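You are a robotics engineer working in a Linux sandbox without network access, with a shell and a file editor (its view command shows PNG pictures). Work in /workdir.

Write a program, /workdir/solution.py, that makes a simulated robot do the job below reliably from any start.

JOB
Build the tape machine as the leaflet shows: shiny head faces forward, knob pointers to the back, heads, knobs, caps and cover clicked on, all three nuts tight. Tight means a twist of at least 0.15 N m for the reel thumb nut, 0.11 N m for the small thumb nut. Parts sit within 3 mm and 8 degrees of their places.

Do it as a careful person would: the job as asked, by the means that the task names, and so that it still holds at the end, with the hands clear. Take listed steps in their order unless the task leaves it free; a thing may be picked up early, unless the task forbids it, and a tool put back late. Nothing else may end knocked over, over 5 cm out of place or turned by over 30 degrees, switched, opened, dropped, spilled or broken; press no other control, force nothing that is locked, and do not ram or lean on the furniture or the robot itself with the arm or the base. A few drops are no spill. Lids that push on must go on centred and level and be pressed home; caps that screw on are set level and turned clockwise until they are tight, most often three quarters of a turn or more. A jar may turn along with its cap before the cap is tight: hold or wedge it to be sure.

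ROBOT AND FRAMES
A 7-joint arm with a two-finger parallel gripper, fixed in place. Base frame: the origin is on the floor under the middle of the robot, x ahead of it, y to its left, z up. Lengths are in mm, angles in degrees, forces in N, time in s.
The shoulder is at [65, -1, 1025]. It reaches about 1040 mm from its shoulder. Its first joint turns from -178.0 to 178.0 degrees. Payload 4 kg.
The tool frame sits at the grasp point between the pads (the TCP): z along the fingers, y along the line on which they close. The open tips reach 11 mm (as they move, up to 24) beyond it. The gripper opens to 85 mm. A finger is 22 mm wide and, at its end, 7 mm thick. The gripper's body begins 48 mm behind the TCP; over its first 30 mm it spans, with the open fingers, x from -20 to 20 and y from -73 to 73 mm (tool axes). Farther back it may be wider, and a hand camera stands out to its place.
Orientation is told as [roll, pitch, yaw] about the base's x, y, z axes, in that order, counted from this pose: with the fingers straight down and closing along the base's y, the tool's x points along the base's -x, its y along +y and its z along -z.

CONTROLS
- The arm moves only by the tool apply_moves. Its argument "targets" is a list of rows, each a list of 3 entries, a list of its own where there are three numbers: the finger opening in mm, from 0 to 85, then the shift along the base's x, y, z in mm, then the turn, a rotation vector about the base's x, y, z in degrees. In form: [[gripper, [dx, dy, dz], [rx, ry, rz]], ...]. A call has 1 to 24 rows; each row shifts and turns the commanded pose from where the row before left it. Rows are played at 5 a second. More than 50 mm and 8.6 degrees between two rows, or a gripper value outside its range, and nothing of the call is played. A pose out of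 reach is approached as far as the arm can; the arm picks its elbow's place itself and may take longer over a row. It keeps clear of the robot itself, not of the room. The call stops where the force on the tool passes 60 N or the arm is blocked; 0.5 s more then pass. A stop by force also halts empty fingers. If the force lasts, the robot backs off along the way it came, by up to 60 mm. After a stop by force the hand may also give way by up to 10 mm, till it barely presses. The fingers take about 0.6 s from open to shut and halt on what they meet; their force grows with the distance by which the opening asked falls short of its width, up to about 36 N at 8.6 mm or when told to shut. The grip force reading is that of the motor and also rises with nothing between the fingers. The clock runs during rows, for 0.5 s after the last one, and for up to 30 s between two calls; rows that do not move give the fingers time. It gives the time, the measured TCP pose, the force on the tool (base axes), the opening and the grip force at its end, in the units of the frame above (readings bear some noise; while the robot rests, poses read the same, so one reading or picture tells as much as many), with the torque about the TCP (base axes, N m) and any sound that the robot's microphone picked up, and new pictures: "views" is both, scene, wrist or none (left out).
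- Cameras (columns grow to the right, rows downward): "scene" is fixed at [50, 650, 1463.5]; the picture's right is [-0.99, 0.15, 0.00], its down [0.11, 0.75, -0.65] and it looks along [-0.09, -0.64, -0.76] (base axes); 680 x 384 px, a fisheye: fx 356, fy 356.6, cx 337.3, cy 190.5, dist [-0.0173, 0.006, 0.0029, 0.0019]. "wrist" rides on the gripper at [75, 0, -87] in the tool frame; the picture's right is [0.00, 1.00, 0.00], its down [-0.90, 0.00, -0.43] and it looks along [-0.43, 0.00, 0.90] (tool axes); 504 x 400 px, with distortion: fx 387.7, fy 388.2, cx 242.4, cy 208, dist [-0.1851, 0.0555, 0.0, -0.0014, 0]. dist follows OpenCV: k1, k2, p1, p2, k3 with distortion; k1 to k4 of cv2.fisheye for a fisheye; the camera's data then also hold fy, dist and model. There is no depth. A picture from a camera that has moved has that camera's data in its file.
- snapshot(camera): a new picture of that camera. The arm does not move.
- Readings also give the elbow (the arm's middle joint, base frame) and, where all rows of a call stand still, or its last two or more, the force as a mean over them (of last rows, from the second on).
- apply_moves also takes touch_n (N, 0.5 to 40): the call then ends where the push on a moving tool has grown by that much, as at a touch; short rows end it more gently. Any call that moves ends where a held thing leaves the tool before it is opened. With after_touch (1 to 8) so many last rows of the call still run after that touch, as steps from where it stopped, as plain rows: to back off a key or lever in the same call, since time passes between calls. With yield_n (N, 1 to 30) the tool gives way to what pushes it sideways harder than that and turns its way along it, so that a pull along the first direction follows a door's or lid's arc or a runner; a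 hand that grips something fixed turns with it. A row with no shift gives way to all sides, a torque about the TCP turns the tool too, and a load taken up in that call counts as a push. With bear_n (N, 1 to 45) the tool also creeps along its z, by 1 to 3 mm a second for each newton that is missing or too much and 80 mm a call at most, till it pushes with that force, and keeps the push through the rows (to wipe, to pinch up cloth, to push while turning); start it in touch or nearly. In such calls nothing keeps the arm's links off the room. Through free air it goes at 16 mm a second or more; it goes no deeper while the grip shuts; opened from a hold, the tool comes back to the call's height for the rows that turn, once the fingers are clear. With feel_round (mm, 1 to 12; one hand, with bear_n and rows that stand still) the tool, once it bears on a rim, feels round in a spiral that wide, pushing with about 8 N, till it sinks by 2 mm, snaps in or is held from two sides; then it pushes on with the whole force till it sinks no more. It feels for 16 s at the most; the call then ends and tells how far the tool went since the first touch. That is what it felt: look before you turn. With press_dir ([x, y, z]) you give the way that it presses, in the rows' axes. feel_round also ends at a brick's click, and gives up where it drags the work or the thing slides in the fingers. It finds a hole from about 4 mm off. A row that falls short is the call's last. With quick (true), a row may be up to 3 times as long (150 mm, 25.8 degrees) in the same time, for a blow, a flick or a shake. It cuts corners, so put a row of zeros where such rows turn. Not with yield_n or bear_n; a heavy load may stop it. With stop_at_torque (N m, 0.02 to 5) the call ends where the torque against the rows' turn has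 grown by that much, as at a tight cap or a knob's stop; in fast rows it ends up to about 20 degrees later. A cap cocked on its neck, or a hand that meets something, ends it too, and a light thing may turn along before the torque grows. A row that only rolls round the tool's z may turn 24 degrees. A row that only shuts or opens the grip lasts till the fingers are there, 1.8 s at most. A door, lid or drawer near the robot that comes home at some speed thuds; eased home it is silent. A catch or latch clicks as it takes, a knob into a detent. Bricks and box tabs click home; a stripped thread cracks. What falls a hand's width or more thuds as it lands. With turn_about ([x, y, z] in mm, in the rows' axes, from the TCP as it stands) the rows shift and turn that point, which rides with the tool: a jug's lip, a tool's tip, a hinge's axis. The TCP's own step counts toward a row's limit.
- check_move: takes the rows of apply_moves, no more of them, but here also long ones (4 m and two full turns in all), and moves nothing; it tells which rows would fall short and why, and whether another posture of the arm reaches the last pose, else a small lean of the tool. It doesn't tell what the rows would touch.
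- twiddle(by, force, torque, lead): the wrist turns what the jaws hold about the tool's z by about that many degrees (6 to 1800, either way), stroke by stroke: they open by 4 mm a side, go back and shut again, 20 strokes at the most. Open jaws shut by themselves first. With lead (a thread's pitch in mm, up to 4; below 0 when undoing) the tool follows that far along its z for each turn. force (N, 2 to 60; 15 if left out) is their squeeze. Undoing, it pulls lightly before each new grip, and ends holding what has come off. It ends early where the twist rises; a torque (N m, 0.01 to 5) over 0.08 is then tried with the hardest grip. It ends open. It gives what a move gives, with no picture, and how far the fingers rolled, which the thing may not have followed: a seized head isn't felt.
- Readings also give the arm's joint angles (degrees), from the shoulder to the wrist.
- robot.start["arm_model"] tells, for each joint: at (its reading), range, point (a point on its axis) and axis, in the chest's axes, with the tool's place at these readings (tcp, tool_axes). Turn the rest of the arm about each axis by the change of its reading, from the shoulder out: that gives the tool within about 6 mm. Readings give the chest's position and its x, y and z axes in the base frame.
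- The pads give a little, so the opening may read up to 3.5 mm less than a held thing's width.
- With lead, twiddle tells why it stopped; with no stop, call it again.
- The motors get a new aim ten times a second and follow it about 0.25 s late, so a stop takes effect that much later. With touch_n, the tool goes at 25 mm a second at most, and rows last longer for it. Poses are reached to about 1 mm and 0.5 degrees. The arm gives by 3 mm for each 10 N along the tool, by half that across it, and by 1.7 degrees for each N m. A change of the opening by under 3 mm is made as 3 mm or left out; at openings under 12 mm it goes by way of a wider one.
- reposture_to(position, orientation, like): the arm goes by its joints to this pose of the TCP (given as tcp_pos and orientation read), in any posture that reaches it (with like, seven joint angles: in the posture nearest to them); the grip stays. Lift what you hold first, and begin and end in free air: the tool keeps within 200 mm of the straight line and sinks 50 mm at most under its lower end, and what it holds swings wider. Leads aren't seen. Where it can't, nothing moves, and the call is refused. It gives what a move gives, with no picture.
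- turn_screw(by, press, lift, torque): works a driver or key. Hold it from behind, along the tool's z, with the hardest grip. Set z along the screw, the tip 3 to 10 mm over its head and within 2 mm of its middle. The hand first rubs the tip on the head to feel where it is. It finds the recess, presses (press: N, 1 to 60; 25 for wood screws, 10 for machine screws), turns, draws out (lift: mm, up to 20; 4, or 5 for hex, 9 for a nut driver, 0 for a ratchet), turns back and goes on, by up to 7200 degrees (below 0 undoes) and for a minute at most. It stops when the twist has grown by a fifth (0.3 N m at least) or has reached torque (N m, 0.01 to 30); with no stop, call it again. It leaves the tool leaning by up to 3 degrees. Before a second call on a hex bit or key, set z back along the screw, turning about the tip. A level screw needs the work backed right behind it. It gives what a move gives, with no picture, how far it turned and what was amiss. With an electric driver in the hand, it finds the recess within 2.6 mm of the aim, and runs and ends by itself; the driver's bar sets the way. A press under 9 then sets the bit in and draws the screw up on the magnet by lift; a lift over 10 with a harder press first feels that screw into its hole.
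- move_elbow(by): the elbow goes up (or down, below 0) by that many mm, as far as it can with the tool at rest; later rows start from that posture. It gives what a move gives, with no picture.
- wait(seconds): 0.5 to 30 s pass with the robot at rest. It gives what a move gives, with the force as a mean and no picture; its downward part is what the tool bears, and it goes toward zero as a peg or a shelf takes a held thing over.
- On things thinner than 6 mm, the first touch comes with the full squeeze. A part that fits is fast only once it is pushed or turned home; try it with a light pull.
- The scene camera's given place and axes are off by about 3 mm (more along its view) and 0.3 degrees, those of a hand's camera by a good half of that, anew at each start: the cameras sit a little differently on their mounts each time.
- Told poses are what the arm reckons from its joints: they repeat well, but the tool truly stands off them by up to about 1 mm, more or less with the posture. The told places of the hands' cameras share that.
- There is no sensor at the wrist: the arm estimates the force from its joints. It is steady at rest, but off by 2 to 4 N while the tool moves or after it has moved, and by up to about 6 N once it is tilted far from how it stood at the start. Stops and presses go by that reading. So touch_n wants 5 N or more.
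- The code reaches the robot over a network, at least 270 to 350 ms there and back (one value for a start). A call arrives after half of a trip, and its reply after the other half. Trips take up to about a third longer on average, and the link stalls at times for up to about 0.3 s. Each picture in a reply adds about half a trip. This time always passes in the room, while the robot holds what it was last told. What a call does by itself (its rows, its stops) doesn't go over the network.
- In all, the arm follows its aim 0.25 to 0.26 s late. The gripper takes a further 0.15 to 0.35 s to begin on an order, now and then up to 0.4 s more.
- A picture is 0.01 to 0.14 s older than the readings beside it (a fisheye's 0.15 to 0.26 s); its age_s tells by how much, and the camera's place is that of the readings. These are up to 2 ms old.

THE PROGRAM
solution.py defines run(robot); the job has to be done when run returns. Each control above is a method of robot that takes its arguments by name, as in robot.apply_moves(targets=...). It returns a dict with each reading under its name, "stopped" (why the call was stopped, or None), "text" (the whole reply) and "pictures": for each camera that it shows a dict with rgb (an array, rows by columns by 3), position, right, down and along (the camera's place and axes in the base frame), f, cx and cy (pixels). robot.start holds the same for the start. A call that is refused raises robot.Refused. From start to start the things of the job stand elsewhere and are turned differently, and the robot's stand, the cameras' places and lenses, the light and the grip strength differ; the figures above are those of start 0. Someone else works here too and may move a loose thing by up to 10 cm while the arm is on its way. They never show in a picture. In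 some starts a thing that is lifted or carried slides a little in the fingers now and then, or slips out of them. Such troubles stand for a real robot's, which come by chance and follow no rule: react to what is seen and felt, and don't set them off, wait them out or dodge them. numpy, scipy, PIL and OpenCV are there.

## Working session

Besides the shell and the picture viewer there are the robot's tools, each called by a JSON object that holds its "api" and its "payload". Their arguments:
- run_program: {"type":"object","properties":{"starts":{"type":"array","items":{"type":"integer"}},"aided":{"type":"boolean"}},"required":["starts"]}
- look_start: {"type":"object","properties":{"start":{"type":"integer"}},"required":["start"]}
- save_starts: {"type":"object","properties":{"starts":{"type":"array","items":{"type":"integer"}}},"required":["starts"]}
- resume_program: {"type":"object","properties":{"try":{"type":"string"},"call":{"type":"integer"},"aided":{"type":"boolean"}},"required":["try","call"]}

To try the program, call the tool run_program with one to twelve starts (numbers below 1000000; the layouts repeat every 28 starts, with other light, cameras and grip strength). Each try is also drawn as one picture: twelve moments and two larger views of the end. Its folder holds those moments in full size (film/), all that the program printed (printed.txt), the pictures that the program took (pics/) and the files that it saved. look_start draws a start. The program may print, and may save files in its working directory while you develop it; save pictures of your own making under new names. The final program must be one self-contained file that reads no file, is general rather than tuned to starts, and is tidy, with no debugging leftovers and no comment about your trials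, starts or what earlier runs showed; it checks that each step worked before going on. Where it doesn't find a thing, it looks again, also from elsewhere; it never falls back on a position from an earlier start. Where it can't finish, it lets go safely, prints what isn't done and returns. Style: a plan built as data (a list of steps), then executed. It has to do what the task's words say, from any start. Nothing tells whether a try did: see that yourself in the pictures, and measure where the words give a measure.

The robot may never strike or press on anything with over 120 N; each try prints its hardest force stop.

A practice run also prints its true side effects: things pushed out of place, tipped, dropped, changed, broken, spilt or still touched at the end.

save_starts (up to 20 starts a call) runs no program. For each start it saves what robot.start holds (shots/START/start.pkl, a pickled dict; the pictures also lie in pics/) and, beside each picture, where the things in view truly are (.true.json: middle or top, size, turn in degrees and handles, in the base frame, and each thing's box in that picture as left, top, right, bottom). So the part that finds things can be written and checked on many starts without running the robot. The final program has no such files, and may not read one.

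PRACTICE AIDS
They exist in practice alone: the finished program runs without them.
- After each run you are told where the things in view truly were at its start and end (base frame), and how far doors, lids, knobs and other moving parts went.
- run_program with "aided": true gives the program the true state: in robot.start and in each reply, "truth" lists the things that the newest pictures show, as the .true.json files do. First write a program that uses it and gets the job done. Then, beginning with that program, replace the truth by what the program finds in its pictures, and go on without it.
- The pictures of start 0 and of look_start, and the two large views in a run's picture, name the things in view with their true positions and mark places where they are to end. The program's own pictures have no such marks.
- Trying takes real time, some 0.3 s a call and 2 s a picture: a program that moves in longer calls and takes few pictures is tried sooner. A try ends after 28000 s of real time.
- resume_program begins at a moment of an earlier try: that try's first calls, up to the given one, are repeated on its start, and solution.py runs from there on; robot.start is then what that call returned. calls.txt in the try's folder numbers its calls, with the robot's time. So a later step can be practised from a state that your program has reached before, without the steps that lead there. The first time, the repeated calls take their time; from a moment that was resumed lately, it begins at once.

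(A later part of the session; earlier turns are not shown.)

```bash
cd /workdir && cat src/10_head.py src/20_kit.py src/30_view.py
```

```text
"""Builds the tape machine from its kit, in the order of the leaflet.

Lengths are in mm, angles in degrees, forces in N. A pose is a 4 x 4 matrix.
The hand's frame sits at the TCP: z points back along the fingers, y along the
line on which they close, and the hand camera stands on its -x side.
The deck's frame sits in the middle of the chassis' top: x right, y to the back.
A part's frame sits in the middle of its foot.
"""
from contextlib import suppress
from copy import copy
from dataclasses import dataclass, field, replace
from functools import cache, cached_property
from itertools import takewhile

import cv2
import numpy as np
from scipy.ndimage import gaussian_filter1d
from scipy.optimize import least_squares
from scipy.spatial import KDTree
from scipy.spatial.transform import Rotation


# ---------------------------------------------------------------- geometry

def pose(x=0.0, y=0.0, z=0.0, yaw=0.0, pitch=0.0, roll=0.0):
    matrix = np.eye(4)
    matrix[:3, :3] = Rotation.from_euler("xyz", [roll, pitch, yaw], degrees=True).as_matrix()
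    matrix[:3, 3] = x, y, z
    return matrix


def place_of(frame):
    return frame[:3, 3]


def yaw_of(frame):
    return np.degrees(np.arctan2(-frame[0, 1], frame[1, 1]))


def tilt_of(frame):
    return np.degrees(np.arccos(np.clip(frame[2, 2], -1, 1)))


def inverse(frame):
    return np.linalg.inv(frame)


def carry(frame, points):
    """Takes points given in a frame into that frame's parent."""
    return np.asarray(points, float) @ frame[:3, :3].T + frame[:3, 3]


def raised(frame, height):
    return pose(z=height) @ frame


def wrap(angle):
    return (angle + 180.0) % 360.0 - 180.0


def length(vectors):
    return np.linalg.norm(vectors, axis=-1)


def gap(a, b):
    """The level distance between two poses."""
    return length(a[:2, 3] - b[:2, 3])


def turn_between(a, b):
    return Rotation.from_matrix(b[:3, :3] @ a[:3, :3].T).as_rotvec(degrees=True)


def grid(*axes):
    return np.stack(np.meshgrid(*axes, indexing="ij"), -1).reshape(-1, len(axes)).astype(float)


def span(half, step):
    count = int(round(half / step))
    return np.arange(-count, count + 1) * step


# An outline has a row for each of its points: the place, the outward normal,
# and how the colour inside differs from that outside.
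ANY = (0.0, 0.0, 0.0)
LIGHTER = (0.58, 0.58, 0.58)
DARKER = (-0.58, -0.58, -0.58)
YELLOWER = (0.56, 0.24, -0.8)


def circle(radius, z, tint=ANY, x=0.0, y=0.0, count=36):
    angle = np.arange(count) * 2 * np.pi / count
    normal = np.c_[np.cos(angle), np.sin(angle), np.zeros(count)]
    return np.c_[normal * radius + (x, y, z), normal, np.tile(tint, (count, 1))]


def rectangle(left, right, front, back, z, tint=ANY, step=1.5):
    corners = np.array([(left, front, z), (right, front, z), (right, back, z), (left, back, z)], float)
    sides = []
    for a, b in zip(corners, np.roll(corners, -1, 0)):
        count = max(1, int(length(b - a) / step) - 1)
        points = np.linspace(a, b, count + 2)[1:-1]
        normal = np.cross(b - a, (0, 0, 1)) / length(b - a)
        sides.append(np.c_[points, np.tile([*normal, *tint], (count, 1))])
    return np.vstack(sides)


# A tone is the logarithm of red over green, of blue over green and of the brightness, each less that
# of the bench's top close by. A paint is its tone, its tone with a sheen on it, and how far they may be off.
BARE = ((0, 0, -0.6), (0, 0, 0.1), (0.07, 0.08, 0.4))
BLACK = ((0.22, 0.1, -0.8), (0.19, 0.15, -0.25), (0.11, 0.14, 0.35))
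HOLE = ((0.3, -0.5, -1.8), (0.25, 0, -0.4), (0.4, 0.7, 0.5))
STEEL = ((0.23, 0.07, 0.2), (0.17, 0.14, 0.85), (0.1, 0.12, 0.35))
WHITE = ((0.23, 0.09, 0.75), (0.14, 0.17, 1.0), (0.13, 0.12, 0.35))
CREAM = ((0.24, 0.03, 0.55), (0.2, 0.09, 0.9), (0.09, 0.12, 0.35))
BRASS = ((0.44, -0.62, -0.15), (0.38, -0.5, 0.55), (0.1, 0.2, 0.4))
DULL_BRASS = ((0.34, -0.3, -0.3), (0.42, -0.55, 0.3), (0.13, 0.25, 0.45))
YELLOW = ((0.4, -1.1, 0.2), (0.35, -0.55, 0.5), (0.1, 0.22, 0.45))
ORANGE = ((0.73, -0.6, 0.1), (0.6, -0.25, 0.42), (0.12, 0.18, 0.45))
RED = ((1.2, 0.0, -0.15), (0.8, 0.07, 0.25), (0.22, 0.2, 0.45))
DEEP_RED = ((1.5, -0.27, -0.6), (0.8, 0.05, 0.1), (0.3, 0.25, 0.45))
GREEN = ((-0.15, -0.18, -0.05), (-0.11, -0.13, 0.15), (0.07, 0.08, 0.4))
BLUE = ((-0.3, 0.74, -0.05), (-0.07, 0.52, 0.35), (0.16, 0.18, 0.5))
SLATE = ((0.05, 0.23, 0.1), (0.05, 0.22, 0.7), (0.08, 0.08, 0.4))
WOOD = ((0.56, -0.23, -0.1), (0.45, -0.1, 0.3), (0.15, 0.15, 0.5))
DIAL = ((0.25, -0.12, 0.55), (0.24, -0.08, 0.95), (0.12, 0.15, 0.4))


@dataclass
class Look:
    """How a thing looks from above, at a height over its foot."""
    height: float
    step: float     # the grain at which it is sought
    face: tuple     # a paint and the points that show it
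    rim: np.ndarray    # points just beyond it, where the bench shows if it stands apart
    marks: tuple = ()  # more paints with their points

    def patches(self, apart=True):
        """Each paint with its points, and the share of the score that is left if it is not there."""
        return [(*self.face, 0.0)] + [(BARE, self.rim, 0.05)] * apart + [(*mark, 0.3) for mark in self.marks]


def rings(*radii):
    return np.vstack([circle(radius, 0, count=24)[:, :2] for radius in radii])


def border(x, y):
    return rectangle(-x, x, -y, y, 0, step=4.0)[:, :2]


def patch(half_x, half_y, step, x=0.0, y=0.0):
    return grid(span(half_x, step), span(half_y, step)) + (x, y)


def spaced(start, end, step):
    count = max(1, round(length(np.atleast_1d(end - start)) / step))
    return np.linspace(start, end, 2 * count + 1)[1::2]


def prism(corners, low, high, step):
    """A prism's ridges. Each row has a place, a tangent, the normals of the faces that meet there, and a tint."""
    ends = np.roll(corners, -1, 0)
    tangents = np.c_[(ends - corners) / length(ends - corners)[:, None], np.zeros(len(ends))]
    normals = np.cross(tangents, (0, 0, 1))
    rows = []
    for start, end, tangent, normal, before in zip(corners, ends, tangents, normals, np.roll(normals, 1, 0)):
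        rows += [(*point, z, *tangent, *normal, 0, 0, up, *ANY)
                 for point in spaced(start, end, step) for z, up in ((low, -1), (high, 1))]
        rows += [(*start, z, 0, 0, 1, *normal, *before, *ANY) for z in spaced(low, high, step)]
    return np.array(rows)


def drawn(outline, normal):
    """An outline on a flat face, as ridges that have only the one normal."""
    return np.c_[outline[:, :3], np.cross(normal, outline[:, 3:6]),
                 np.tile((*normal, 0, 0, 0), (len(outline), 1)), outline[:, 6:]]


def spots(points, z, up):
    """Points on a level face, each with that face's normal."""
    return np.c_[points, np.tile((z, 0, 0, up), (len(points), 1))]


@dataclass
class Solid:
    """How a thing looks from any side."""
    ridges: np.ndarray
    skin: list       # paints with the spots that show them
    details: list    # the same for what tells its sides apart, each with a weight; below 0 for a paint that is absent


def solid(corners, heights, paints, inside, top=(), bottom=(), details=()):
    """A prism with paints on its top, wall and bottom, seen at the points inside, and with outlines on its ends."""
    low, high = heights
    ridges = prism(corners, low, high, 3.0 if np.abs(corners).max() < 20 else 6.0)
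    wall = ridges[ridges[:, 11] == -1]
    wall = np.c_[wall[:, :2], low + (high - low) * np.resize((0.3, 0.7, 0.5), len(wall)), wall[:, 6:9]]
    marks = [drawn(outline, (0, 0, up)) for outlines, up in ((top, 1), (bottom, -1)) for outline in outlines]
    return Solid(np.vstack([ridges] + marks), list(zip(paints, (spots(inside, high, 1), wall, spots(inside, low, -1)))),
                 list(details))


def disc(radius, count=20):
    return circle(radius, 0, count=count)[:, :2]


def bore(radius, z, x=0.0):
    return circle(radius, z, DARKER, x, count=12)


def hole(z, up):
    return HOLE, spots(disc(1, 4), z, up), 1


# ---------------------------------------------------------------- the kit

BENCH_Z = 740.0
DECK_Z = BENCH_Z + 58.0


@dataclass(eq=False)
class Kind:
    name: str
    count: int
    size: tuple            # along its x, y and z
    look: Look
    outline: np.ndarray    # the edges that show from above
    skirt: np.ndarray      # its lower edges, which show from their own side
    solid: Solid
    fit: str               # "loose", "click" or "screw"
    catch: float = 2.5     # no higher than this over its seat, it has found its post
    symmetry: int = 0      # the turn after which it is the same again; 0 if round
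    flats: tuple = ()      # the turns of the hand that grip it; any if empty
    hub: tuple = ()        # width and foot height of what is gripped, if not the whole part
    torque: float = 0.0
    middle: float = 0.0    # how far along y its middle lies from its bore
    either_way: bool = False    # whether it is the same upside down

    @property
    def height(self):
        return self.size[2]

    @property
    def radius(self):
        return max(self.size[:2]) / 2

    @property
    def centre(self):
        return np.array([0, self.middle, self.height / 2])

    @property
    def has_pointer(self):
        """Whether it has to face one way although it is round."""
        return bool(self.symmetry) and not self.flats

    @property
    def is_long(self):
        return self.size[0] > 2 * self.size[1]

    @property
    def wall(self):
        """The height of what the fingers can grip."""
        return self.height - (self.hub[1] if self.hub else 0.0)

    @cached_property
    def body(self):
        """Points all over the part."""
        return np.vstack([self.solid.ridges[:, :3], self.solid.skin[0][1][:, :3]])

    def width(self, turn=0.0):
        """What the fingers span when the hand is turned so against the part."""
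        if self.hub:
            return self.hub[0]
        return self.size[1] if abs(np.cos(np.radians(turn))) > 0.7 else self.size[0]

    def misturn(self, frame, seat):
        """By how much the part, in a pose, is turned wrongly for a seat."""
        if not self.symmetry:
            return 0.0
        return abs(wrap((yaw_of(frame) - yaw_of(seat)) * 360 / self.symmetry)) * self.symmetry / 360

    def hold(self, turn, lean=0.0, roll=0.0):
        """The hand's pose in the part's frame when it grips it, turned, leaned and rolled so."""
        foot, wall, width = self.height - self.wall, self.wall, self.width(turn)
        sine, cosine = np.sin(np.radians(lean)), np.cos(np.radians(lean))
        corner = 11 * cosine - min(11 * cosine, 0.25 * wall * cosine / max(abs(sine), 1e-6))
        tips = max(4.0 if self.fit == "screw" else 2.0, 1 + (width / 2 + 11) * abs(np.sin(np.radians(roll))))
        return (pose(0, self.middle, foot + tips + 11 * abs(sine), turn)
                @ pose(x=-np.sign(lean) * corner, pitch=lean, roll=roll) @ pose(z=tip_depth(width)))

    def edges(self, frame, eye):
        """The edges that show from a place when the part has a pose."""
        sight = carry(inverse(frame), eye) - self.skirt[:, :3]
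        return np.vstack([self.outline, self.skirt[(sight * self.skirt[:, 3:6]).sum(1) > 0.2 * length(sight)]])


def head(name, paint):
    arc = circle(1, 0, count=24)[15:22]
    arc[:, :3], arc[:, 3:5] = arc[:, :3] * (8.9, 5.1, 0) + (0, -6.9, 19.5), arc[:, 3:5] * (0.7, 1)
    look = Look(20, 1.5, (paint, patch(6, 4, 2)), rings(16), [(STEEL, patch(4, 0, 2, y=-9.3))])
    outline = np.vstack([rectangle(-8.8, 8.8, -6.8, 6.8, 20.0), arc])
    skirt = rectangle(-8.8, 8.8, -6.8, 6.8, 0, step=1.0)
    corners = np.array([(9, -7), (9, 7), (-9, 7), (-9, -7), (-6.5, -10.4), (-2.4, -11.8), (2.4, -11.8), (6.5, -10.4)])
    front = np.array([(x, x * x / 24 - 12, z, x / 10, -0.85, 0) for x, z in grid((-6, 0, 6), (8, 12, 16))])
    shape = solid(corners, (0, 20), [paint] * 3, patch(6, 4, 4)[[0, 2, 5, 9, 12, 14]],
                  [rectangle(-9, 9, -7, 7, 20, step=2.5)[:6]], [rectangle(-4.2, 4.2, -1.6, 1.6, 0, DARKER, 1.2)],
                  [(STEEL, spots(look.marks[0][1], 20, 1), 1), hole(0, -1), (paint, front, -1)])
    shape.skin[1] = paint, shape.skin[1][1][shape.skin[1][1][:, 1] > -7]
    seams = [(9 * side, -7, z, 0, 0, 1, side, 0, 0, 0, 0, 0, *ANY) for side, z in grid((-1, 1), (6, 9, 12, 15, 18))]
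    seams += [(x, x * x / 24 - 12, 4, 1, 0, 0, 0, -1, 0, 0, 0, 0, *ANY) for x in (-5, -2, 2, 5)]
    shape.ridges = np.vstack([shape.ridges, seams])
    return Kind(name, 1, (18, 19, 20), look, outline, skirt[skirt[:, 4] >= 0], shape, "click", 7.1, 360,
                (0, 90, 180, 270), middle=-2.5)


def knob(name, paint):
    look = Look(18, 1.5, (paint, rings(5, 7.5)), rings(15), [(WHITE, patch(0, 3, 1.5, y=5.5))])
    pointer = rectangle(-1.3, 1.3, 0, 10.6, 18.4, LIGHTER, 1.0)
    shape = solid(disc(10.8), (0, 18), [paint] * 3, disc(7, 10), [pointer[::2]], [bore(3, 0)],
                  [(WHITE, spots(look.marks[0][1], 18, 1), 1), hole(0, -1)])
    return Kind(name, 1, (22, 22, 18), look, np.vstack([circle(10.0, 18.0), pointer]), circle(11, 0), shape,
                "click", 6.0, 360)


def reel(name, paint):
    look = Look(12.4, 3.0, (paint, rings(42, 46)), rings(57), [(BLACK, rings(8))])
    outline = np.vstack([circle(50.2, 12.4, count=60), circle(14.6, 24.0, count=24)])
    shape = solid(disc(50, 36), (0, 12.4), [paint] * 3, np.vstack([disc(22, 12), disc(33, 16), disc(44, 20)]),
                  [circle(14.8, 24, count=16)], [bore(4.2, 0)], [(BLACK, spots(disc(9, 8), 24, 1), 1)])
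    return Kind(name, 1, (100, 100, 24), look, outline, circle(50, 0), shape, "loose", hub=(30, 14))


def ring(name, count, width, height, paint, torque=0.0):
    """A roller or, with a torque, a nut; a nut has a collar under it."""
    radius = width / 2
    look = Look(height, 1.5, (paint, rings(6, radius - 2.5)), rings(radius + 4), [(HOLE, rings(1))])
    outline = np.vstack([circle(radius, height), circle(3.25, height, DARKER, count=20)])
    collar = [circle(0.66 * radius, 0, count=16)] if torque else []
    shape = solid(disc(radius), (3 if torque else 0, height), [paint] * 3, disc(radius - 3, 10),
                  [bore(3.2, height)], [bore(3.2, 0)] + collar, [hole(height, 1), hole(0, -1)])
    kind = Kind(name, count, (width, width, height), look, outline, circle(radius, 3 if torque else 2), shape, "loose")
    return replace(kind, fit="screw", catch=8.4, torque=torque) if torque else replace(kind, either_way=True)


ERASE_HEAD = head("erase head", BLACK)
RECORD_HEAD = head("record head", RED)
PLAY_HEAD = head("playback head", YELLOW)
SPEED_KNOB = knob("speed knob", ORANGE)
LEVEL_KNOB = knob("level knob", GREEN)
GUIDE_ROLLER = ring("guide roller", 2, 23.0, 18, WHITE)
PINCH_ROLLER = Kind(
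    "rubber pinch roller", 1, (28, 28, 18),
    Look(18, 1.5, (BLACK, rings(9.5, 12)), rings(18), [(DULL_BRASS, rings(5.5))]),
    np.vstack([circle(13.8, 17.7), circle(6.5, 18.3, LIGHTER, count=24), circle(4.3, 18.3, DARKER, count=20)]),
    circle(13.8, 0),
    solid(disc(14), (0, 18), [BLACK] * 3, disc(10.5, 10), *([circle(6.5, z, LIGHTER, count=12)] for z in (18, 0)),
< truncated lines 357-440 >
...hey swing on links."""
    return 24.0 - 0.92 * (57.15 - np.sqrt(57.15 ** 2 - (opening / 2 - 4.9) ** 2))


def finger_boxes(opening):
    """Both fingers as boxes in the hand's frame, each a pair of opposite corners."""
    y, z = opening / 2, -tip_depth(opening)
    left = np.array([[(-11, y, z), (11, y + 7.5, z + 14)],
                     [(-11, y, z + 14), (11, y + 15, z + 38)],
                     [(-19, y, z + 38), (19, y + 34, z + 56)],
                     [(-20, y, z + 56), (20, min(y + 50, 73), z + 80)]])
    return np.sort(np.vstack([left, left * (1, -1, 1)]), axis=1)


def sample(image, pixels):
    """The image's values at any array of pixel places; zero outside of it."""
    flat = pixels.reshape(-1, 2).astype(np.float32)
    rows = np.resize(flat, (-(-len(flat) // 1024), 1024, 2))
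    values = cv2.remap(image, rows, None, cv2.INTER_LINEAR)
    return values.reshape(rows.size // 2, -1)[:len(flat)].reshape(pixels.shape[:-1] + image.shape[2:])


def tones(rgb):
    logs = np.log(rgb + 4)
    return np.stack([logs[..., 0] - logs[..., 1], logs[..., 2] - logs[..., 1], logs.mean(-1)], -1)


def likeness(tone, paint):
    plain, sheen, spread = np.float32(paint)
    offset, way = (tone - plain) / spread, (sheen - plain) / spread
    offset -= np.clip(offset @ way / (way @ way), 0, 1)[..., None] * way
    return 1 / (1 + 0.25 * (offset * offset).sum(-1) ** 2)


def bench_tone(views):
    """The tone of the bench's top in today's light: the greenest of the common tones."""
    seen = np.vstack([tones(view.rgb)[view.clear > 0] for view in views])[::53]
    tried = seen[::len(seen) // 400]
    counts = KDTree(seen[:, :2]).query_ball_point(tried[:, :2], 0.04, return_length=True)
    tone = min(tried[counts > 0.25 * counts.max()], key=lambda each: 2 * each[0] + each[1])
    for reach in (0.08, 0.08, 0.06, 0.06):
        tone = np.median(seen[length(seen[:, :2] - tone[:2]) < reach], 0)
    return tone


class View:
    """A picture of the hand camera.

    `lens` is shared by all views and corrects the camera's told data: its place (3),
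    its axes (3), its focal length, its centre (2) and its distortion.
    """

    def __init__(self, picture, lens, hand, opening):
        self.told, self.lens, self.hand = picture, lens, hand
        u, _, v = np.linalg.svd([self.told[axis] for axis in ("right", "down", "along")])
        self.axes = u @ v
        self.rgb = cv2.GaussianBlur(np.asarray(self.told["rgb"], np.float32), (0, 0), 0.7)
        self.tone = None
        self.clear = np.zeros(self.rgb.shape[:2], np.float32)
        self.clear[4:-4, 4:-4] = 1
        fingers = [grid(*np.linspace(low - 1, high + 1, 4).T) for low, high in finger_boxes(opening)]
        self.clear = self.without(carry(hand, points) for points in fingers).clear

    def without(self, bodies):
        """The view less what lies behind some convex bodies, each given by its points."""
        view = copy(self)
        view.clear = self.clear.copy()
        for points in bodies:
            pixels = self.project(points)
            pixels = pixels[pixels[:, 0] > -999]
            if len(pixels) > 2:
                cv2.fillConvexPoly(view.clear, cv2.convexHull(pixels.round().astype(np.int32)), 0)
        return view

    def balance(self, bench):
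        """Takes the light's colour and its shadows out of the picture's tones."""
        tone = tones(self.rgb) - np.float32(bench)
        weight = ((length(tone[..., :2]) < 0.1) * self.clear)[..., None]
        ground = np.zeros(3, np.float32)
        for blur in (61, 15):
            ground = ((cv2.blur(cv2.blur(tone * weight, (blur, blur)), (blur, blur)) + 0.02 * ground)
                      / (cv2.blur(cv2.blur(weight, (blur, blur)), (blur, blur))[..., None] + 0.02))
        self.tone = tone - ground * np.float32([0.5, 0.5, 1])
        return self

    def footprint(self, level):
        """The middle of what the picture shows at a level, and about how far that reaches."""
        distance = (self.eye[2] - level) / max(-self.axes[2, 2], 0.5)
        return (self.eye + distance * self.axes[2])[:2], 0.95 * distance

    @property
    def eye(self):
        return self.told["position"] + self.lens[:3] @ self.axes

    def project(self, points, lens=None):
        lens, told = self.lens if lens is None else lens, self.told
        axes = cv2.Rodrigues(np.radians(lens[3:6]))[0] @ self.axes
        local = (points - (told["position"] + lens[:3] @ self.axes)) @ axes.T
        depth = np.maximum(local[..., 2], 1e-3)
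        x, y = local[..., 0] / depth, local[..., 1] / depth
        r2 = x * x + y * y
        k1, k2, p1, p2, k3 = told["dist"]
        bend = 1 + r2 * (k1 + lens[9] / 100 + r2 * (k2 + r2 * k3))
        zoom = 1 + lens[6] / 100
        pixels = np.stack([
            (x * bend + 2 * p1 * x * y + p2 * (r2 + 2 * x * x)) * told["f"] * zoom + told["cx"] + lens[7],
            (y * bend + 2 * p2 * x * y + p1 * (r2 + 2 * y * y)) * told["fy"] * zoom + told["cy"] + lens[8]], -1)
        pixels[r2 > 2.5] = -1000
        return pixels

    def shows(self, points):
        return sample(self.clear, self.project(points)) > 0.99

    def trace(self, outline, frame, lens=None):
        """The outline's pixels and its outward normals in the picture."""
        pixels = self.project(carry(frame, outline[:, :3]), lens)
        along = self.project(carry(frame, outline[:, :3] + 0.1 * np.cross((0, 0, 1), outline[:, 3:6])), lens) - pixels
        normals = np.c_[-along[:, 1], along[:, 0]]
        return pixels, normals / (length(normals)[:, None] + 1e-9)

    def edges(self, outline, frame, reach, lens=None):
        """The edges within `reach` pixels of an outline: which points have one, where, and its normal."""
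        pixels, normals = self.trace(outline, frame, lens)
        offsets = span(reach + 0.5, 0.1)
        across = pixels[:, None] + offsets[:, None] * normals[:, None]
        fall = -10 * gaussian_filter1d(sample(self.rgb, across), 5, axis=1, order=1, mode="nearest")
        strength = contrast(fall, outline[:, None, 6:])
        best = strength.argmax(1)
        found = ((strength.max(1) > 4) & (np.abs(offsets[best]) < reach)
                 & (sample(self.clear, across).min(1) > 0.99))
        return found, across[np.arange(len(best)), best][found], normals[found]

    def strength(self, pixels, across, tints):
        """How clear an edge (0 to 1) runs through each of some pixels, square to a step across it."""
        along = across[:, ::-1] * (1, -1)
        inside, outside = sample(self.rgb, pixels - across), sample(self.rgb, pixels + across)
        clutter = length(sample(self.rgb, pixels - along) - sample(self.rgb, pixels + along))
        strength = np.maximum(contrast(inside - outside, tints) - clutter, 0)
        return strength / (strength + 6 + 0.04 * length(inside + outside))

    def match(self, outline, frame, shifts, blur=1.0):
        """For each level shift of an outline, how well edges lie along it (0 to 1)."""
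        _, normals = self.trace(outline, frame)
        pixels = self.project(carry(frame, outline[:, :3]) + np.c_[shifts, np.zeros(len(shifts))][:, None])
        shown = sample(self.clear, pixels) > 0.99
        strength = self.strength(pixels, normals * blur, outline[:, 6:])
        return (strength * shown).sum(1) / np.maximum(shown.sum(1), 0.6 * len(outline))

    def best_match(self, outline, frame, shifts, turns, blur=1.0):
        """The best match of an outline among some shifts and turns of a pose, and its score."""
        scores = np.array([self.match(outline, frame @ pose(yaw=turn), shifts, blur) for turn in turns])
        turn, shift = np.unravel_index(scores.argmax(), scores.shape)
        return pose(*shifts[shift]) @ frame @ pose(yaw=turns[turn]), scores.max()

    def search(self, outline, frame, reach, step, turns):
        blur = max(1.0, 0.7 * step * self.told["f"] / length(self.eye - place_of(frame)))
        return self.best_match(outline, frame, grid(span(reach, step), span(reach, step)), turns, blur)

    def score(self, outline, frame):
        return self.match(outline, frame, np.zeros((1, 2)))[0]


def contrast(difference, tint):
    return np.where(tint.any(-1), (difference * tint).sum(-1), length(difference))


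def misfit(view, points, edges, lens=None):
    """How far points lie off their edges, with stray edges counting little."""
    found, pixels, normals = edges
    error = ((view.project(points[found], lens) - pixels) * normals).sum(1) / 0.4
    return np.sign(error) * np.sqrt(np.log1p(error * error))


def refine(views, outline, frame, spread, reaches=(3.0, 2.0, 1.5)):
    """Draws an outline on to the edges in some views.

    `spread` tells how far each argument of pose() may be off; at zero it is held.
    """
    spread = np.array(spread, float)
    change = np.zeros(len(spread))
    for reach in reaches:
        edges = [view.edges(outline, frame @ pose(*change * spread), reach) for view in views]

        def errors(trial):
            points = carry(frame @ pose(*trial * spread), outline[:, :3])
            return np.concatenate([misfit(view, points, e) for view, e in zip(views, edges)] + [trial])

        change = least_squares(errors, change, max_nfev=15).x
    return frame @ pose(*change * spread)


def calibrate(views, deck, lens):
    """Fits the lens (in place) and the deck's pose to views of the deck from all round."""
    lens_spread = np.array([2, 2, 2, 0.2, 0.2, 0.2, 1, 1.5, 1.5, 0.5])
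    arm_spread = np.array([0.2, 0.2, 0.2, 0.03, 0.03, 0.03])

    def unpack(values):
        lenses = [values[4:14] + np.r_[slack * arm_spread, np.zeros(4)] for slack in values[14:].reshape(-1, 6)]
        return deck @ pose(*values[:4]), lenses

    values = np.r_[np.zeros(4), lens, np.zeros(6 * len(views))]
    for reach in (7.0, 4.0, 2.5, 1.5):
        frame, lenses = unpack(values)
        edges = [view.edges(DECK_OUTLINE, frame, reach, own) for view, own in zip(views, lenses)]

        def errors(trial):
            frame, lenses = unpack(trial)
            points = carry(frame, DECK_OUTLINE[:, :3])
            priors = [[(frame[2, 3] - DECK_Z) / 0.3], trial[4:14] / lens_spread, trial[14:]]
            return np.concatenate([misfit(view, points, e, own) for view, e, own in zip(views, edges, lenses)]
                                  + priors)

        values = least_squares(errors, values, max_nfev=10).x
    lens[:] = values[4:14]
    return unpack(values)[0]


def paint_maps(views, paints, places):
    """For each paint, how well any of the views shows it at some places."""
    maps = np.zeros((len(paints), *places.shape[:-1]), np.float32)
    for view in views:
        pixels = view.project(places)
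        tone, shown = sample(view.tone, pixels), sample(view.clear, pixels)
        maps = np.maximum(maps, [likeness(tone, paint) * shown for paint in paints])
    return maps


def scan(views, look, level, middle, reach, turns=(0.0,), least=0.2):
    """The poses within reach of a middle where the views show a look, each with its score, best first."""
    patches = look.patches()
    margin = int(max(length(points).max() for _, points, _ in patches) / look.step) + 1
    axis = span(reach + margin * look.step, look.step)
    places = grid(axis + middle[0], axis + middle[1], [level + look.height]).reshape(len(axis), len(axis), 3)
    maps = paint_maps(views, [paint for paint, _, _ in patches], places)
    scores = np.ones((len(turns), *maps.shape[1:]), np.float32)
    for score, turn in zip(scores, turns):
        for shown, (_, points, floor) in zip(maps, patches):
            kernel = np.zeros((2 * margin + 1,) * 2, np.float32)
            cells = np.round(points @ pose(yaw=turn)[:2, :2].T / look.step).astype(int) + margin
            np.add.at(kernel, tuple(cells.T), 1 / len(points))
            score *= floor + (1 - floor) * cv2.filter2D(shown, -1, kernel, borderType=cv2.BORDER_CONSTANT)
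    best = scores.max(0)
    peaks = np.argwhere((best > least) & (best == cv2.dilate(best, np.ones((margin | 1,) * 2))))
    found = [(pose(*places[i, j, :2], level, turns[scores[:, i, j].argmax()]), best[i, j]) for i, j in peaks]
    return sorted(found, key=lambda each: -each[1])


def resemblance(view, look, frame, apart=True):
    """How well a view shows a look at a pose."""
    score = 1.0
    for paint, points, floor in look.patches(apart):
        places = carry(frame, np.c_[points, np.full(len(points), look.height)])
        score *= floor + (1 - floor) * paint_maps([view], [paint], places).mean()
    return score


def sharpen(view, kind, frame):
    """A part's exact pose near a rough one, and how well its edges fit there."""
    if kind.symmetry == 360:
        frame, _ = view.search(kind.outline, frame, 6, 1.2, span(180, 8))
    turns = span(min(8, 150 / kind.radius), 40 / kind.radius) if kind.symmetry else (0.0,)
    frame, _ = view.search(kind.outline, frame, 4 if kind.symmetry else 6, 0.8, turns)
    frame = refine([view], kind.outline, frame, (2, 2, 0, 5 * bool(kind.symmetry)), (2.0, 1.5))
    return frame, view.score(kind.outline, frame)


def refit(views, kind, frame, reaches=(5.0, 3.0, 2.0, 1.5)):
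    """Draws a part's pose on to its edges in some views from close by, and tells how well they then fit."""
    frame = refine(views, kind.edges(frame, views[-1].eye), frame, (2, 2, 0, 5 * bool(kind.symmetry)), reaches)
    return frame, np.mean([view.score(kind.edges(frame, view.eye), frame) for view in views])


def gauge(view, kind, frame):
    """The pose of a part between the fingers, near a supposed one, and how well its edges fit there."""
    outline = kind.edges(frame, view.eye)
    shifts = grid(span(9, 0.4), span(1.2, 0.4)) @ view.hand[:2, :2].T
    frame, _ = view.best_match(outline, frame, shifts, span(24 * kind.has_pointer, 3))
    frame = refine([view], outline, frame, (1, 1, 0, 3 * bool(kind.symmetry)), (2.0, 1.5))
    return frame, view.score(outline, frame)


def which_twin(high, low, frame):
    """Tells a guide roller from the small nut in views from two heights; gives the kind and its pose."""
    (roller, as_roller), (nut, as_nut) = (refit([high, low], kind, sharpen(high, kind, frame)[0])
                                          for kind in (GUIDE_ROLLER, SMALL_NUT))
    return (GUIDE_ROLLER, roller) if as_roller > as_nut + 0.04 else (SMALL_NUT, nut)


def spot(view, kind):
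    """The parts of a kind that stand on the bench in a view: each one's pose and score."""
    look, oblong = kind.look, kind.symmetry == 180
    rough = scan([view], replace(look, marks=()) if kind.symmetry else look, BENCH_Z, *view.footprint(BENCH_Z),
                 np.arange(0, 180, 5.0) if oblong else (0.0,))
    for frame, _ in rough[:kind.count + 3]:
        frame, edges = sharpen(view, kind, frame)
        paint = resemblance(view, look, frame)
        if edges > 0.42 and paint > 0.15:
            yield frame, np.sqrt(paint) * edges ** 2
```

```bash
cd /workdir && cat src/40_fallen.py src/50_arm.py
```

```text
# ---------------------------------------------------------------- parts that lie any way up

QUARTER_TURNS = Rotation.create_group("O")


class Likeness:
    """Scores many poses of a part at once against one view, by its ridges and its paints."""

    def __init__(self, view, shape):
        def shown(paint):
            return (likeness(view.tone, (*paint[:2], np.multiply(paint[2], (1.25, 1.25, 2)))) - 0.5) * view.clear

        self.view, self.ridges = view, shape.ridges
        self.skin = [(shown(paint), points) for paint, points in shape.skin]
        self.details = [(shown(paint) * weight, points) for paint, points, weight in shape.details]

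    def facing(self, frames, places, normals):
        """For each pose and place, the cosine between its normal and the way to the camera."""
        eyes = np.einsum("hji,hj->hi", frames[:, :3, :3], self.view.eye - frames[:, :3, 3])
        return (eyes @ normals.T - (places * normals).sum(1)) / length(eyes)[:, None]

    def pixels(self, frames, places):
        return self.view.project(np.einsum("nij,nj->ni", frames[:, :3, :3], places) + frames[:, :3, 3])

    def of_ridges(self, frames, blur):
        view = self.view
        places, tangents, first, second, tints = np.split(self.ridges, 5, axis=1)
        a, b = self.facing(frames, places, first), self.facing(frames, places, second)
        inner = (a > 0) & (b > 0) & ((first * second).sum(1) < 0.5)
        which, row = np.nonzero(np.where(second.any(1), ((a > 0) != (b > 0)) | inner, a > 0.25))
        pixels = self.pixels(frames[which], places[row])
        along = self.pixels(frames[which], places[row] + 0.1 * tangents[row]) - pixels
        weight = np.minimum(10 * length(along) * length(view.eye - frames[which, :3, 3]) / view.told["f"], 1)
        weight *= sample(view.clear, pixels)
        strength = view.strength(pixels, along[:, ::-1] * (-blur, blur) / (length(along)[:, None] + 1e-9), tints[row])
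        evidence = (strength - np.where(inner[which, row], 0.15, 0.3)) * weight
        return 2.5 * np.bincount(which, evidence, len(frames)) / (second[:, 2] != 0).sum()

    def of_paints(self, frames, patches):
        """How well some paints show, and how much of them faces the camera."""
        total, weight = np.zeros((2, len(frames)))
        for shown, points in patches:
            cosines = self.facing(frames, points[:, :3], points[:, 3:])
            which, row = np.nonzero(cosines > 0.15)
            if len(which):
                share = cosines[which, row] / len(points)
                seen = sample(shown, self.pixels(frames[which], points[row, :3]))
                total += np.bincount(which, share * seen, len(frames))
                weight += np.bincount(which, share, len(frames))
        return total, weight

    def of(self, frames, blur):
        skin, weight = self.of_paints(frames, self.skin)
        return self.of_ridges(frames, blur) + skin / (weight + 1e-3) + 0.3 * self.of_paints(frames, self.details)[0]


def lying(views, kind, near, floor, effort=1.0):
    """The pose of a part that lies any way up near a point, on a floor or over it, and its score."""
    chance = np.random.default_rng(0)
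    judges = [Likeness(view, kind.solid) for view in views]
    scale = np.mean([view.told["f"] / length(view.eye - near) for view in views])
    spread = 4 + kind.radius / 4

    def judge(turns, centres, blur):
        """The poses, their centres and their scores; resting on the floor counts for a little."""
        frames = np.tile(np.eye(4), (len(centres), 1, 1))
        frames[:, :3, :3] = turns.as_matrix()
        lowest = floor - (frames[:, 2, :3] @ (kind.body[::3] - kind.centre).T).min(1)
        centres = np.c_[centres[:, :2], np.maximum(centres[:, 2], lowest)]
        frames[:, :3, 3] = centres - frames[:, :3, :3] @ kind.centre
        scores = np.mean([each.of(frames, max(1.0, blur * scale)) for each in judges], 0)
        return frames, centres, scores - 0.05 * np.minimum(centres[:, 2] - lowest, 3) / 3

    def climb(turns, centres, stride):
        """Lets each guess wander uphill in ever smaller steps, and drops the worst on the way."""
        for step in np.geomspace(stride, 0.2, 13):
            brood = max(16, int(800 * effort) // len(centres))
            parent = np.repeat(np.arange(len(centres)), brood)
            size = step * chance.uniform(0.2, 1, (len(parent), 1)) * (np.arange(len(parent)) % brood > 0)[:, None]
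            spin = chance.normal(0, 1.3 / kind.radius, (len(parent), 3))
            spin[chance.random(len(parent)) < 0.3, :2] = 0
            turns = Rotation.from_rotvec(size * spin) * turns[parent]
            frames, centres, scores = judge(
                turns, centres[parent] + size * chance.normal(0, 0.8, (len(parent), 3)), 1.2 * step)
            best = scores.reshape(-1, brood).argmax(1) + np.arange(0, len(parent), brood)
            best = best[np.argsort(-scores[best])][:max(3, int(0.8 * len(best)))]
            turns, centres = turns[best], centres[best]
        return scores[best[0]], frames[best[0]], turns, centres

    count = int(3000 * effort)
    askew = chance.random(count) < 0.4
    angles = np.c_[90 * chance.integers(0, 4, (count, 2)), chance.uniform(0, 360, count)]
    angles[askew, :2] += chance.normal(0, 25, (askew.sum(), 2))
    turns = Rotation.from_euler("zyz", angles, degrees=True)
    centres = near + chance.normal(0, spread, (count, 3))
    centres[~askew, 2] = floor
    _, centres, scores = judge(turns, centres, 0.8 * spread)
    best = np.argsort(-scores)[:int(60 * effort)]
    result = climb(turns[best], centres[best], 0.6 * spread)
    for _ in range(int(2 * effort)):
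        turns, centres = result[2:]
        turned = Rotation.concatenate([turns[0] * QUARTER_TURNS, turns[1] * QUARTER_TURNS])
        result = max(result, climb(turned, np.repeat(centres[:2], 24, 0), 1.5), key=lambda each: each[0])
    return result[1], result[0]


def blotches(views, kind, level, middle, reach):
    """The places at a level where the views agree on a part's colours, each with its score."""
    axis = span(reach, 3.0)
    places = grid(axis + middle[0], axis + middle[1], [level]).reshape(len(axis), len(axis), 3)
    paints = list(dict.fromkeys(paint for paint, _ in kind.solid.skin))
    colour = sum(paint_maps([view], paints, places).max(0) for view in views)
    colour = (colour / np.maximum(sum(view.shows(places) for view in views), 1)) ** 2
    score = cv2.GaussianBlur(colour, (0, 0), kind.radius / 7) - cv2.GaussianBlur(colour, (0, 0), kind.radius / 2.5)
    peaks = (score > 0.03) & (score == cv2.dilate(score, np.ones((int(kind.radius / 1.5) | 1,) * 2)))
    return list(zip(places[peaks], score[peaks]))


# ---------------------------------------------------------------- the arm

SHOULDER = np.array([60.0, 0.0, 1025.0])
UPPER_ARM, FOREARM = 420.0, 314.0
PLAY = 8.0                            # how much wider than a part the fingers open
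NEAREST, FARTHEST = 262.0, 716.0      # how far the wrist may be from the shoulder
WRIST, CAMERA = (0.0, 0.0, 309.5), (-75.0, 0.0, 87.0)          # in the hand's frame, like these boxes:
BODY_BOXES = np.array([[(-38, -66, 62), (38, 66, 145)],        # gripper
                       [(-102, -26, 74), (-20, 26, 125)],      # hand camera
                       [(-85, -48, 135), (47, 48, 200)],       # flange
                       [(-47, -47, 200), (47, 47, 350)]], float)


class Trouble(Exception):
    """Something did not go as it should."""
    weight = 1     # how much patience it uses up


class DeadEnd(Trouble):
    """A whole search has turned up nothing."""
    weight = 3


def bearing(point):
    return np.degrees(np.arctan2(point[1] - SHOULDER[1], point[0] - SHOULDER[0]))


def distance_out(point):
    return length(point[:2] - SHOULDER[:2])


def around(radius, angle, z):
    return np.array([*(SHOULDER[:2] + radius * np.array([np.cos(np.radians(angle)), np.sin(np.radians(angle))])), z])


def stretch(hand):
    return length(carry(hand, WRIST) - SHOULDER)


def reachable(hand):
    return NEAREST <= stretch(hand) <= FARTHEST


def twist_of(hand):
    """The hand's turn against the arm; the last joint has its stops at 0 and 360."""
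    return (yaw_of(hand) - bearing(place_of(hand))) % 360


def wrist_allows(hand):
    """Whether the last three joints keep well within their ranges at a pose in reach, with the elbow up."""
    wrist, distance = carry(hand, WRIST), stretch(hand)
    slope = (np.arccos((wrist[2] - SHOULDER[2]) / distance)
             + np.arccos((FOREARM ** 2 + distance ** 2 - UPPER_ARM ** 2) / (2 * FOREARM * distance)))
    joints = inverse(pose(yaw=bearing(wrist), pitch=np.degrees(slope))) @ hand @ pose(roll=180)
    roll, turn = np.degrees(np.arctan2([joints[1, 2], joints[2, 1]], [joints[0, 2], -joints[2, 0]]))
    return abs(roll) < 100 and 8 < tilt_of(joints) < 113 and abs(turn) < 160


def eased(hand):
    """A pose in free air, leaned outward or inward as far as the arm needs to reach it."""
    outward = pose(*place_of(hand), bearing(place_of(hand)))
    way = -1 if stretch(hand) > FARTHEST else 1
    for lean in np.arange(0, 50, 0.5):
        leaned = outward @ pose(pitch=way * lean) @ inverse(outward) @ hand
        if reachable(leaned):
            break
    return leaned


def aimed(target, distance, twist, pitch):
    """The hand's pose, twisted and pitched so, from which its camera has a point in the middle of its picture."""
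    yaw = bearing(target) + twist
    sight = carry(pose(yaw=yaw, pitch=pitch), CAMERA + distance * np.array([0.43, 0, -0.903]))
    return eased(pose(*(target - sight), yaw, pitch))


def upright(frame):
    return pose(*place_of(frame), yaw_of(frame))


def backed(hand, distance):
    """A pose drawn back as nearly upward as it can be with the pads sliding along what lies between them."""
    way = (0, 0, 1) - hand[2, 1] * hand[:3, 1]
    return pose(*distance * way / length(way)) @ hand


class Arm:
    def __init__(self, robot):
        self.robot = robot
        self.reply = robot.start
        self.opening = min(85.0, self.width)
        self.lens = np.zeros(10)
        self.offsets = []        # how far the hand stood off its told place in each picture, going by the camera's
        self.clicked = False     # whether a catch has been heard to take since the last part was lifted
        self.load = None         # the part in the fingers, with its pose in the hand's frame
        self.left_at = None      # where a part left the fingers, till it has been seen again

    @property
    def told(self):
        return pose(*self.reply["tcp_pos"], *self.reply["orientation"][::-1])

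    @property
    def hand(self):
        return pose(*np.mean(self.offsets or [(0, 0)], 0)) @ self.told

    @property
    def width(self):
        return self.reply["gripper_width"]

    @property
    def carried(self):
        return self.hand @ self.load.frame

    def unload(self):
        self.left_at, self.load = place_of(self.carried), None

    def call(self, control, **arguments):
        before = self.width
        try:
            self.reply = getattr(self.robot, control)(**arguments)
        except self.robot.Refused as refusal:
            raise Trouble(f"the robot refused to move: {refusal}") from refusal
        heard = str(self.reply.get("heard"))
        if "snap" in heard or "pop" in heard:
            self.clicked = heard.rfind("snap") > heard.rfind("pop")
        if self.load and (self.width < before - 4 or "left the tool" in str(self.reply["stopped"])):
            self.unload()
            self.set_fingers(before + PLAY)
            raise Trouble("the part slipped out of the fingers")

    def rows(self, poses, step):
        rows, last = [], self.hand
        for target in poses:
            shift, turn = place_of(target) - place_of(last), turn_between(last, target)
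            count = int(max(length(shift) / step, length(turn) / 8.4)) + 1
            rows += [[float(self.opening), (shift / count).tolist(), (turn / count).tolist()]] * count
            last = target
        return rows

    def still(self, count):
        return [[float(self.opening), [0, 0, 0], [0, 0, 0]]] * count

    def move(self, *poses, step=48.0, rest=0, look=False, **options):
        """Goes straight through some poses; a stop ends the move."""
        rows = self.rows(poses, step) + self.still(rest + 2 * look)
        for first in range(0, len(rows), 24):
            views = "wrist" if look and first + 24 >= len(rows) else "none"
            self.call("apply_moves", targets=rows[first:first + 24], views=views, **options)
            if self.reply["stopped"]:
                break

    def touch_down(self, goal, step=2.0):
        """Goes slowly down towards a pose till the hand or its load touches something."""
        self.move(goal, step=step, touch_n=6)

    def view(self):
        if "wrist" not in (self.reply.get("pictures") or {}):
            self.reply = {**self.reply, "pictures": self.robot.snapshot(camera="wrist")["pictures"]}
        picture = self.reply["pictures"]["wrist"]
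        self.offsets.append((picture["position"] - carry(self.told, CAMERA))[:2])
        return View(picture, self.lens, self.hand, self.width)

    def set_fingers(self, opening, look=False):
        self.opening = float(np.clip(opening, 0, 85))
        self.call("apply_moves", targets=self.still(3), views="wrist" if look else "none")

    def bear(self, force, rows=4, **options):
        self.call("apply_moves", targets=self.still(rows), bear_n=force, **options)

    def push(self, force):
        """Bears straight down: the arm gives outward under a load, and a slant inward makes up for that."""
        point = place_of(self.hand)
        way = pose(yaw=bearing(point))[:3, :3] @ (-np.clip(distance_out(point) / 1500, 0.2, 0.36), 0, -1)
        self.bear(force, 6, press_dir=(way / length(way)).tolist())

    def settle(self, target, tolerance):
        for _ in range(3):
            if length(place_of(self.hand) - place_of(target)) < tolerance:
                break
            self.move(target, rest=1)

    def contorted(self):
        return abs(wrap(self.reply["joint angles"][0] - bearing(carry(self.hand, WRIST)))) > 50

    def unfold(self, height):
        """Brings the arm into its plain posture, the elbow up, in free air."""
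        x, y, z = place_of(self.hand)
        self.move(eased(pose(x, y, max(height, z), yaw_of(self.hand))))
        angle = np.clip(bearing((x, y)), -80, 80)
        self.call("reposture_to", position=around(400, angle, height).tolist(),
                  orientation=[0, 0, wrap(angle + 180)], like=[angle, 15, 0, 80, 0, 85, 0])

    def route(self, goal, height, inner=None):
        """The poses on a way to a goal: up to a height, round the arm's foot, and down."""
        def polar(hand, twist_near):
            roll, pitch, yaw = Rotation.from_matrix(hand[:3, :3]).as_euler("xyz", degrees=True)
            point = place_of(hand)
            twist = twist_near + wrap(yaw - bearing(point) - twist_near)
            return distance_out(point), bearing(point), point[2], twist, pitch, roll

        stations = np.repeat([polar(self.hand, self.reply["joint angles"][6] + 180), polar(goal, 180)], 3, axis=0)
        stations[1:-1, 2] = np.maximum(stations[1:-1, 2], height)
        for middle in stations[2:4]:
            middle[0] = min(middle[0], inner or np.inf)
            middle[4:] *= length(middle[4:]) < 35
        poses = []
        for a, b in zip(stations, stations[1:]):
            shift = b - a
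            far = length([shift[0], shift[2], np.radians(shift[1]) * max(a[0], b[0])])
            count = int(np.ceil(max(far / 46, length([shift[1] + shift[3], shift[4], shift[5]]) / 8) - 1e-3))
            for radius, angle, z, twist, pitch, roll in np.linspace(a, b, count + 1)[1:]:
                poses.append(eased(pose(*around(radius, angle, z), angle + twist, pitch, roll)))
        return poses[:-1] + [goal]
```

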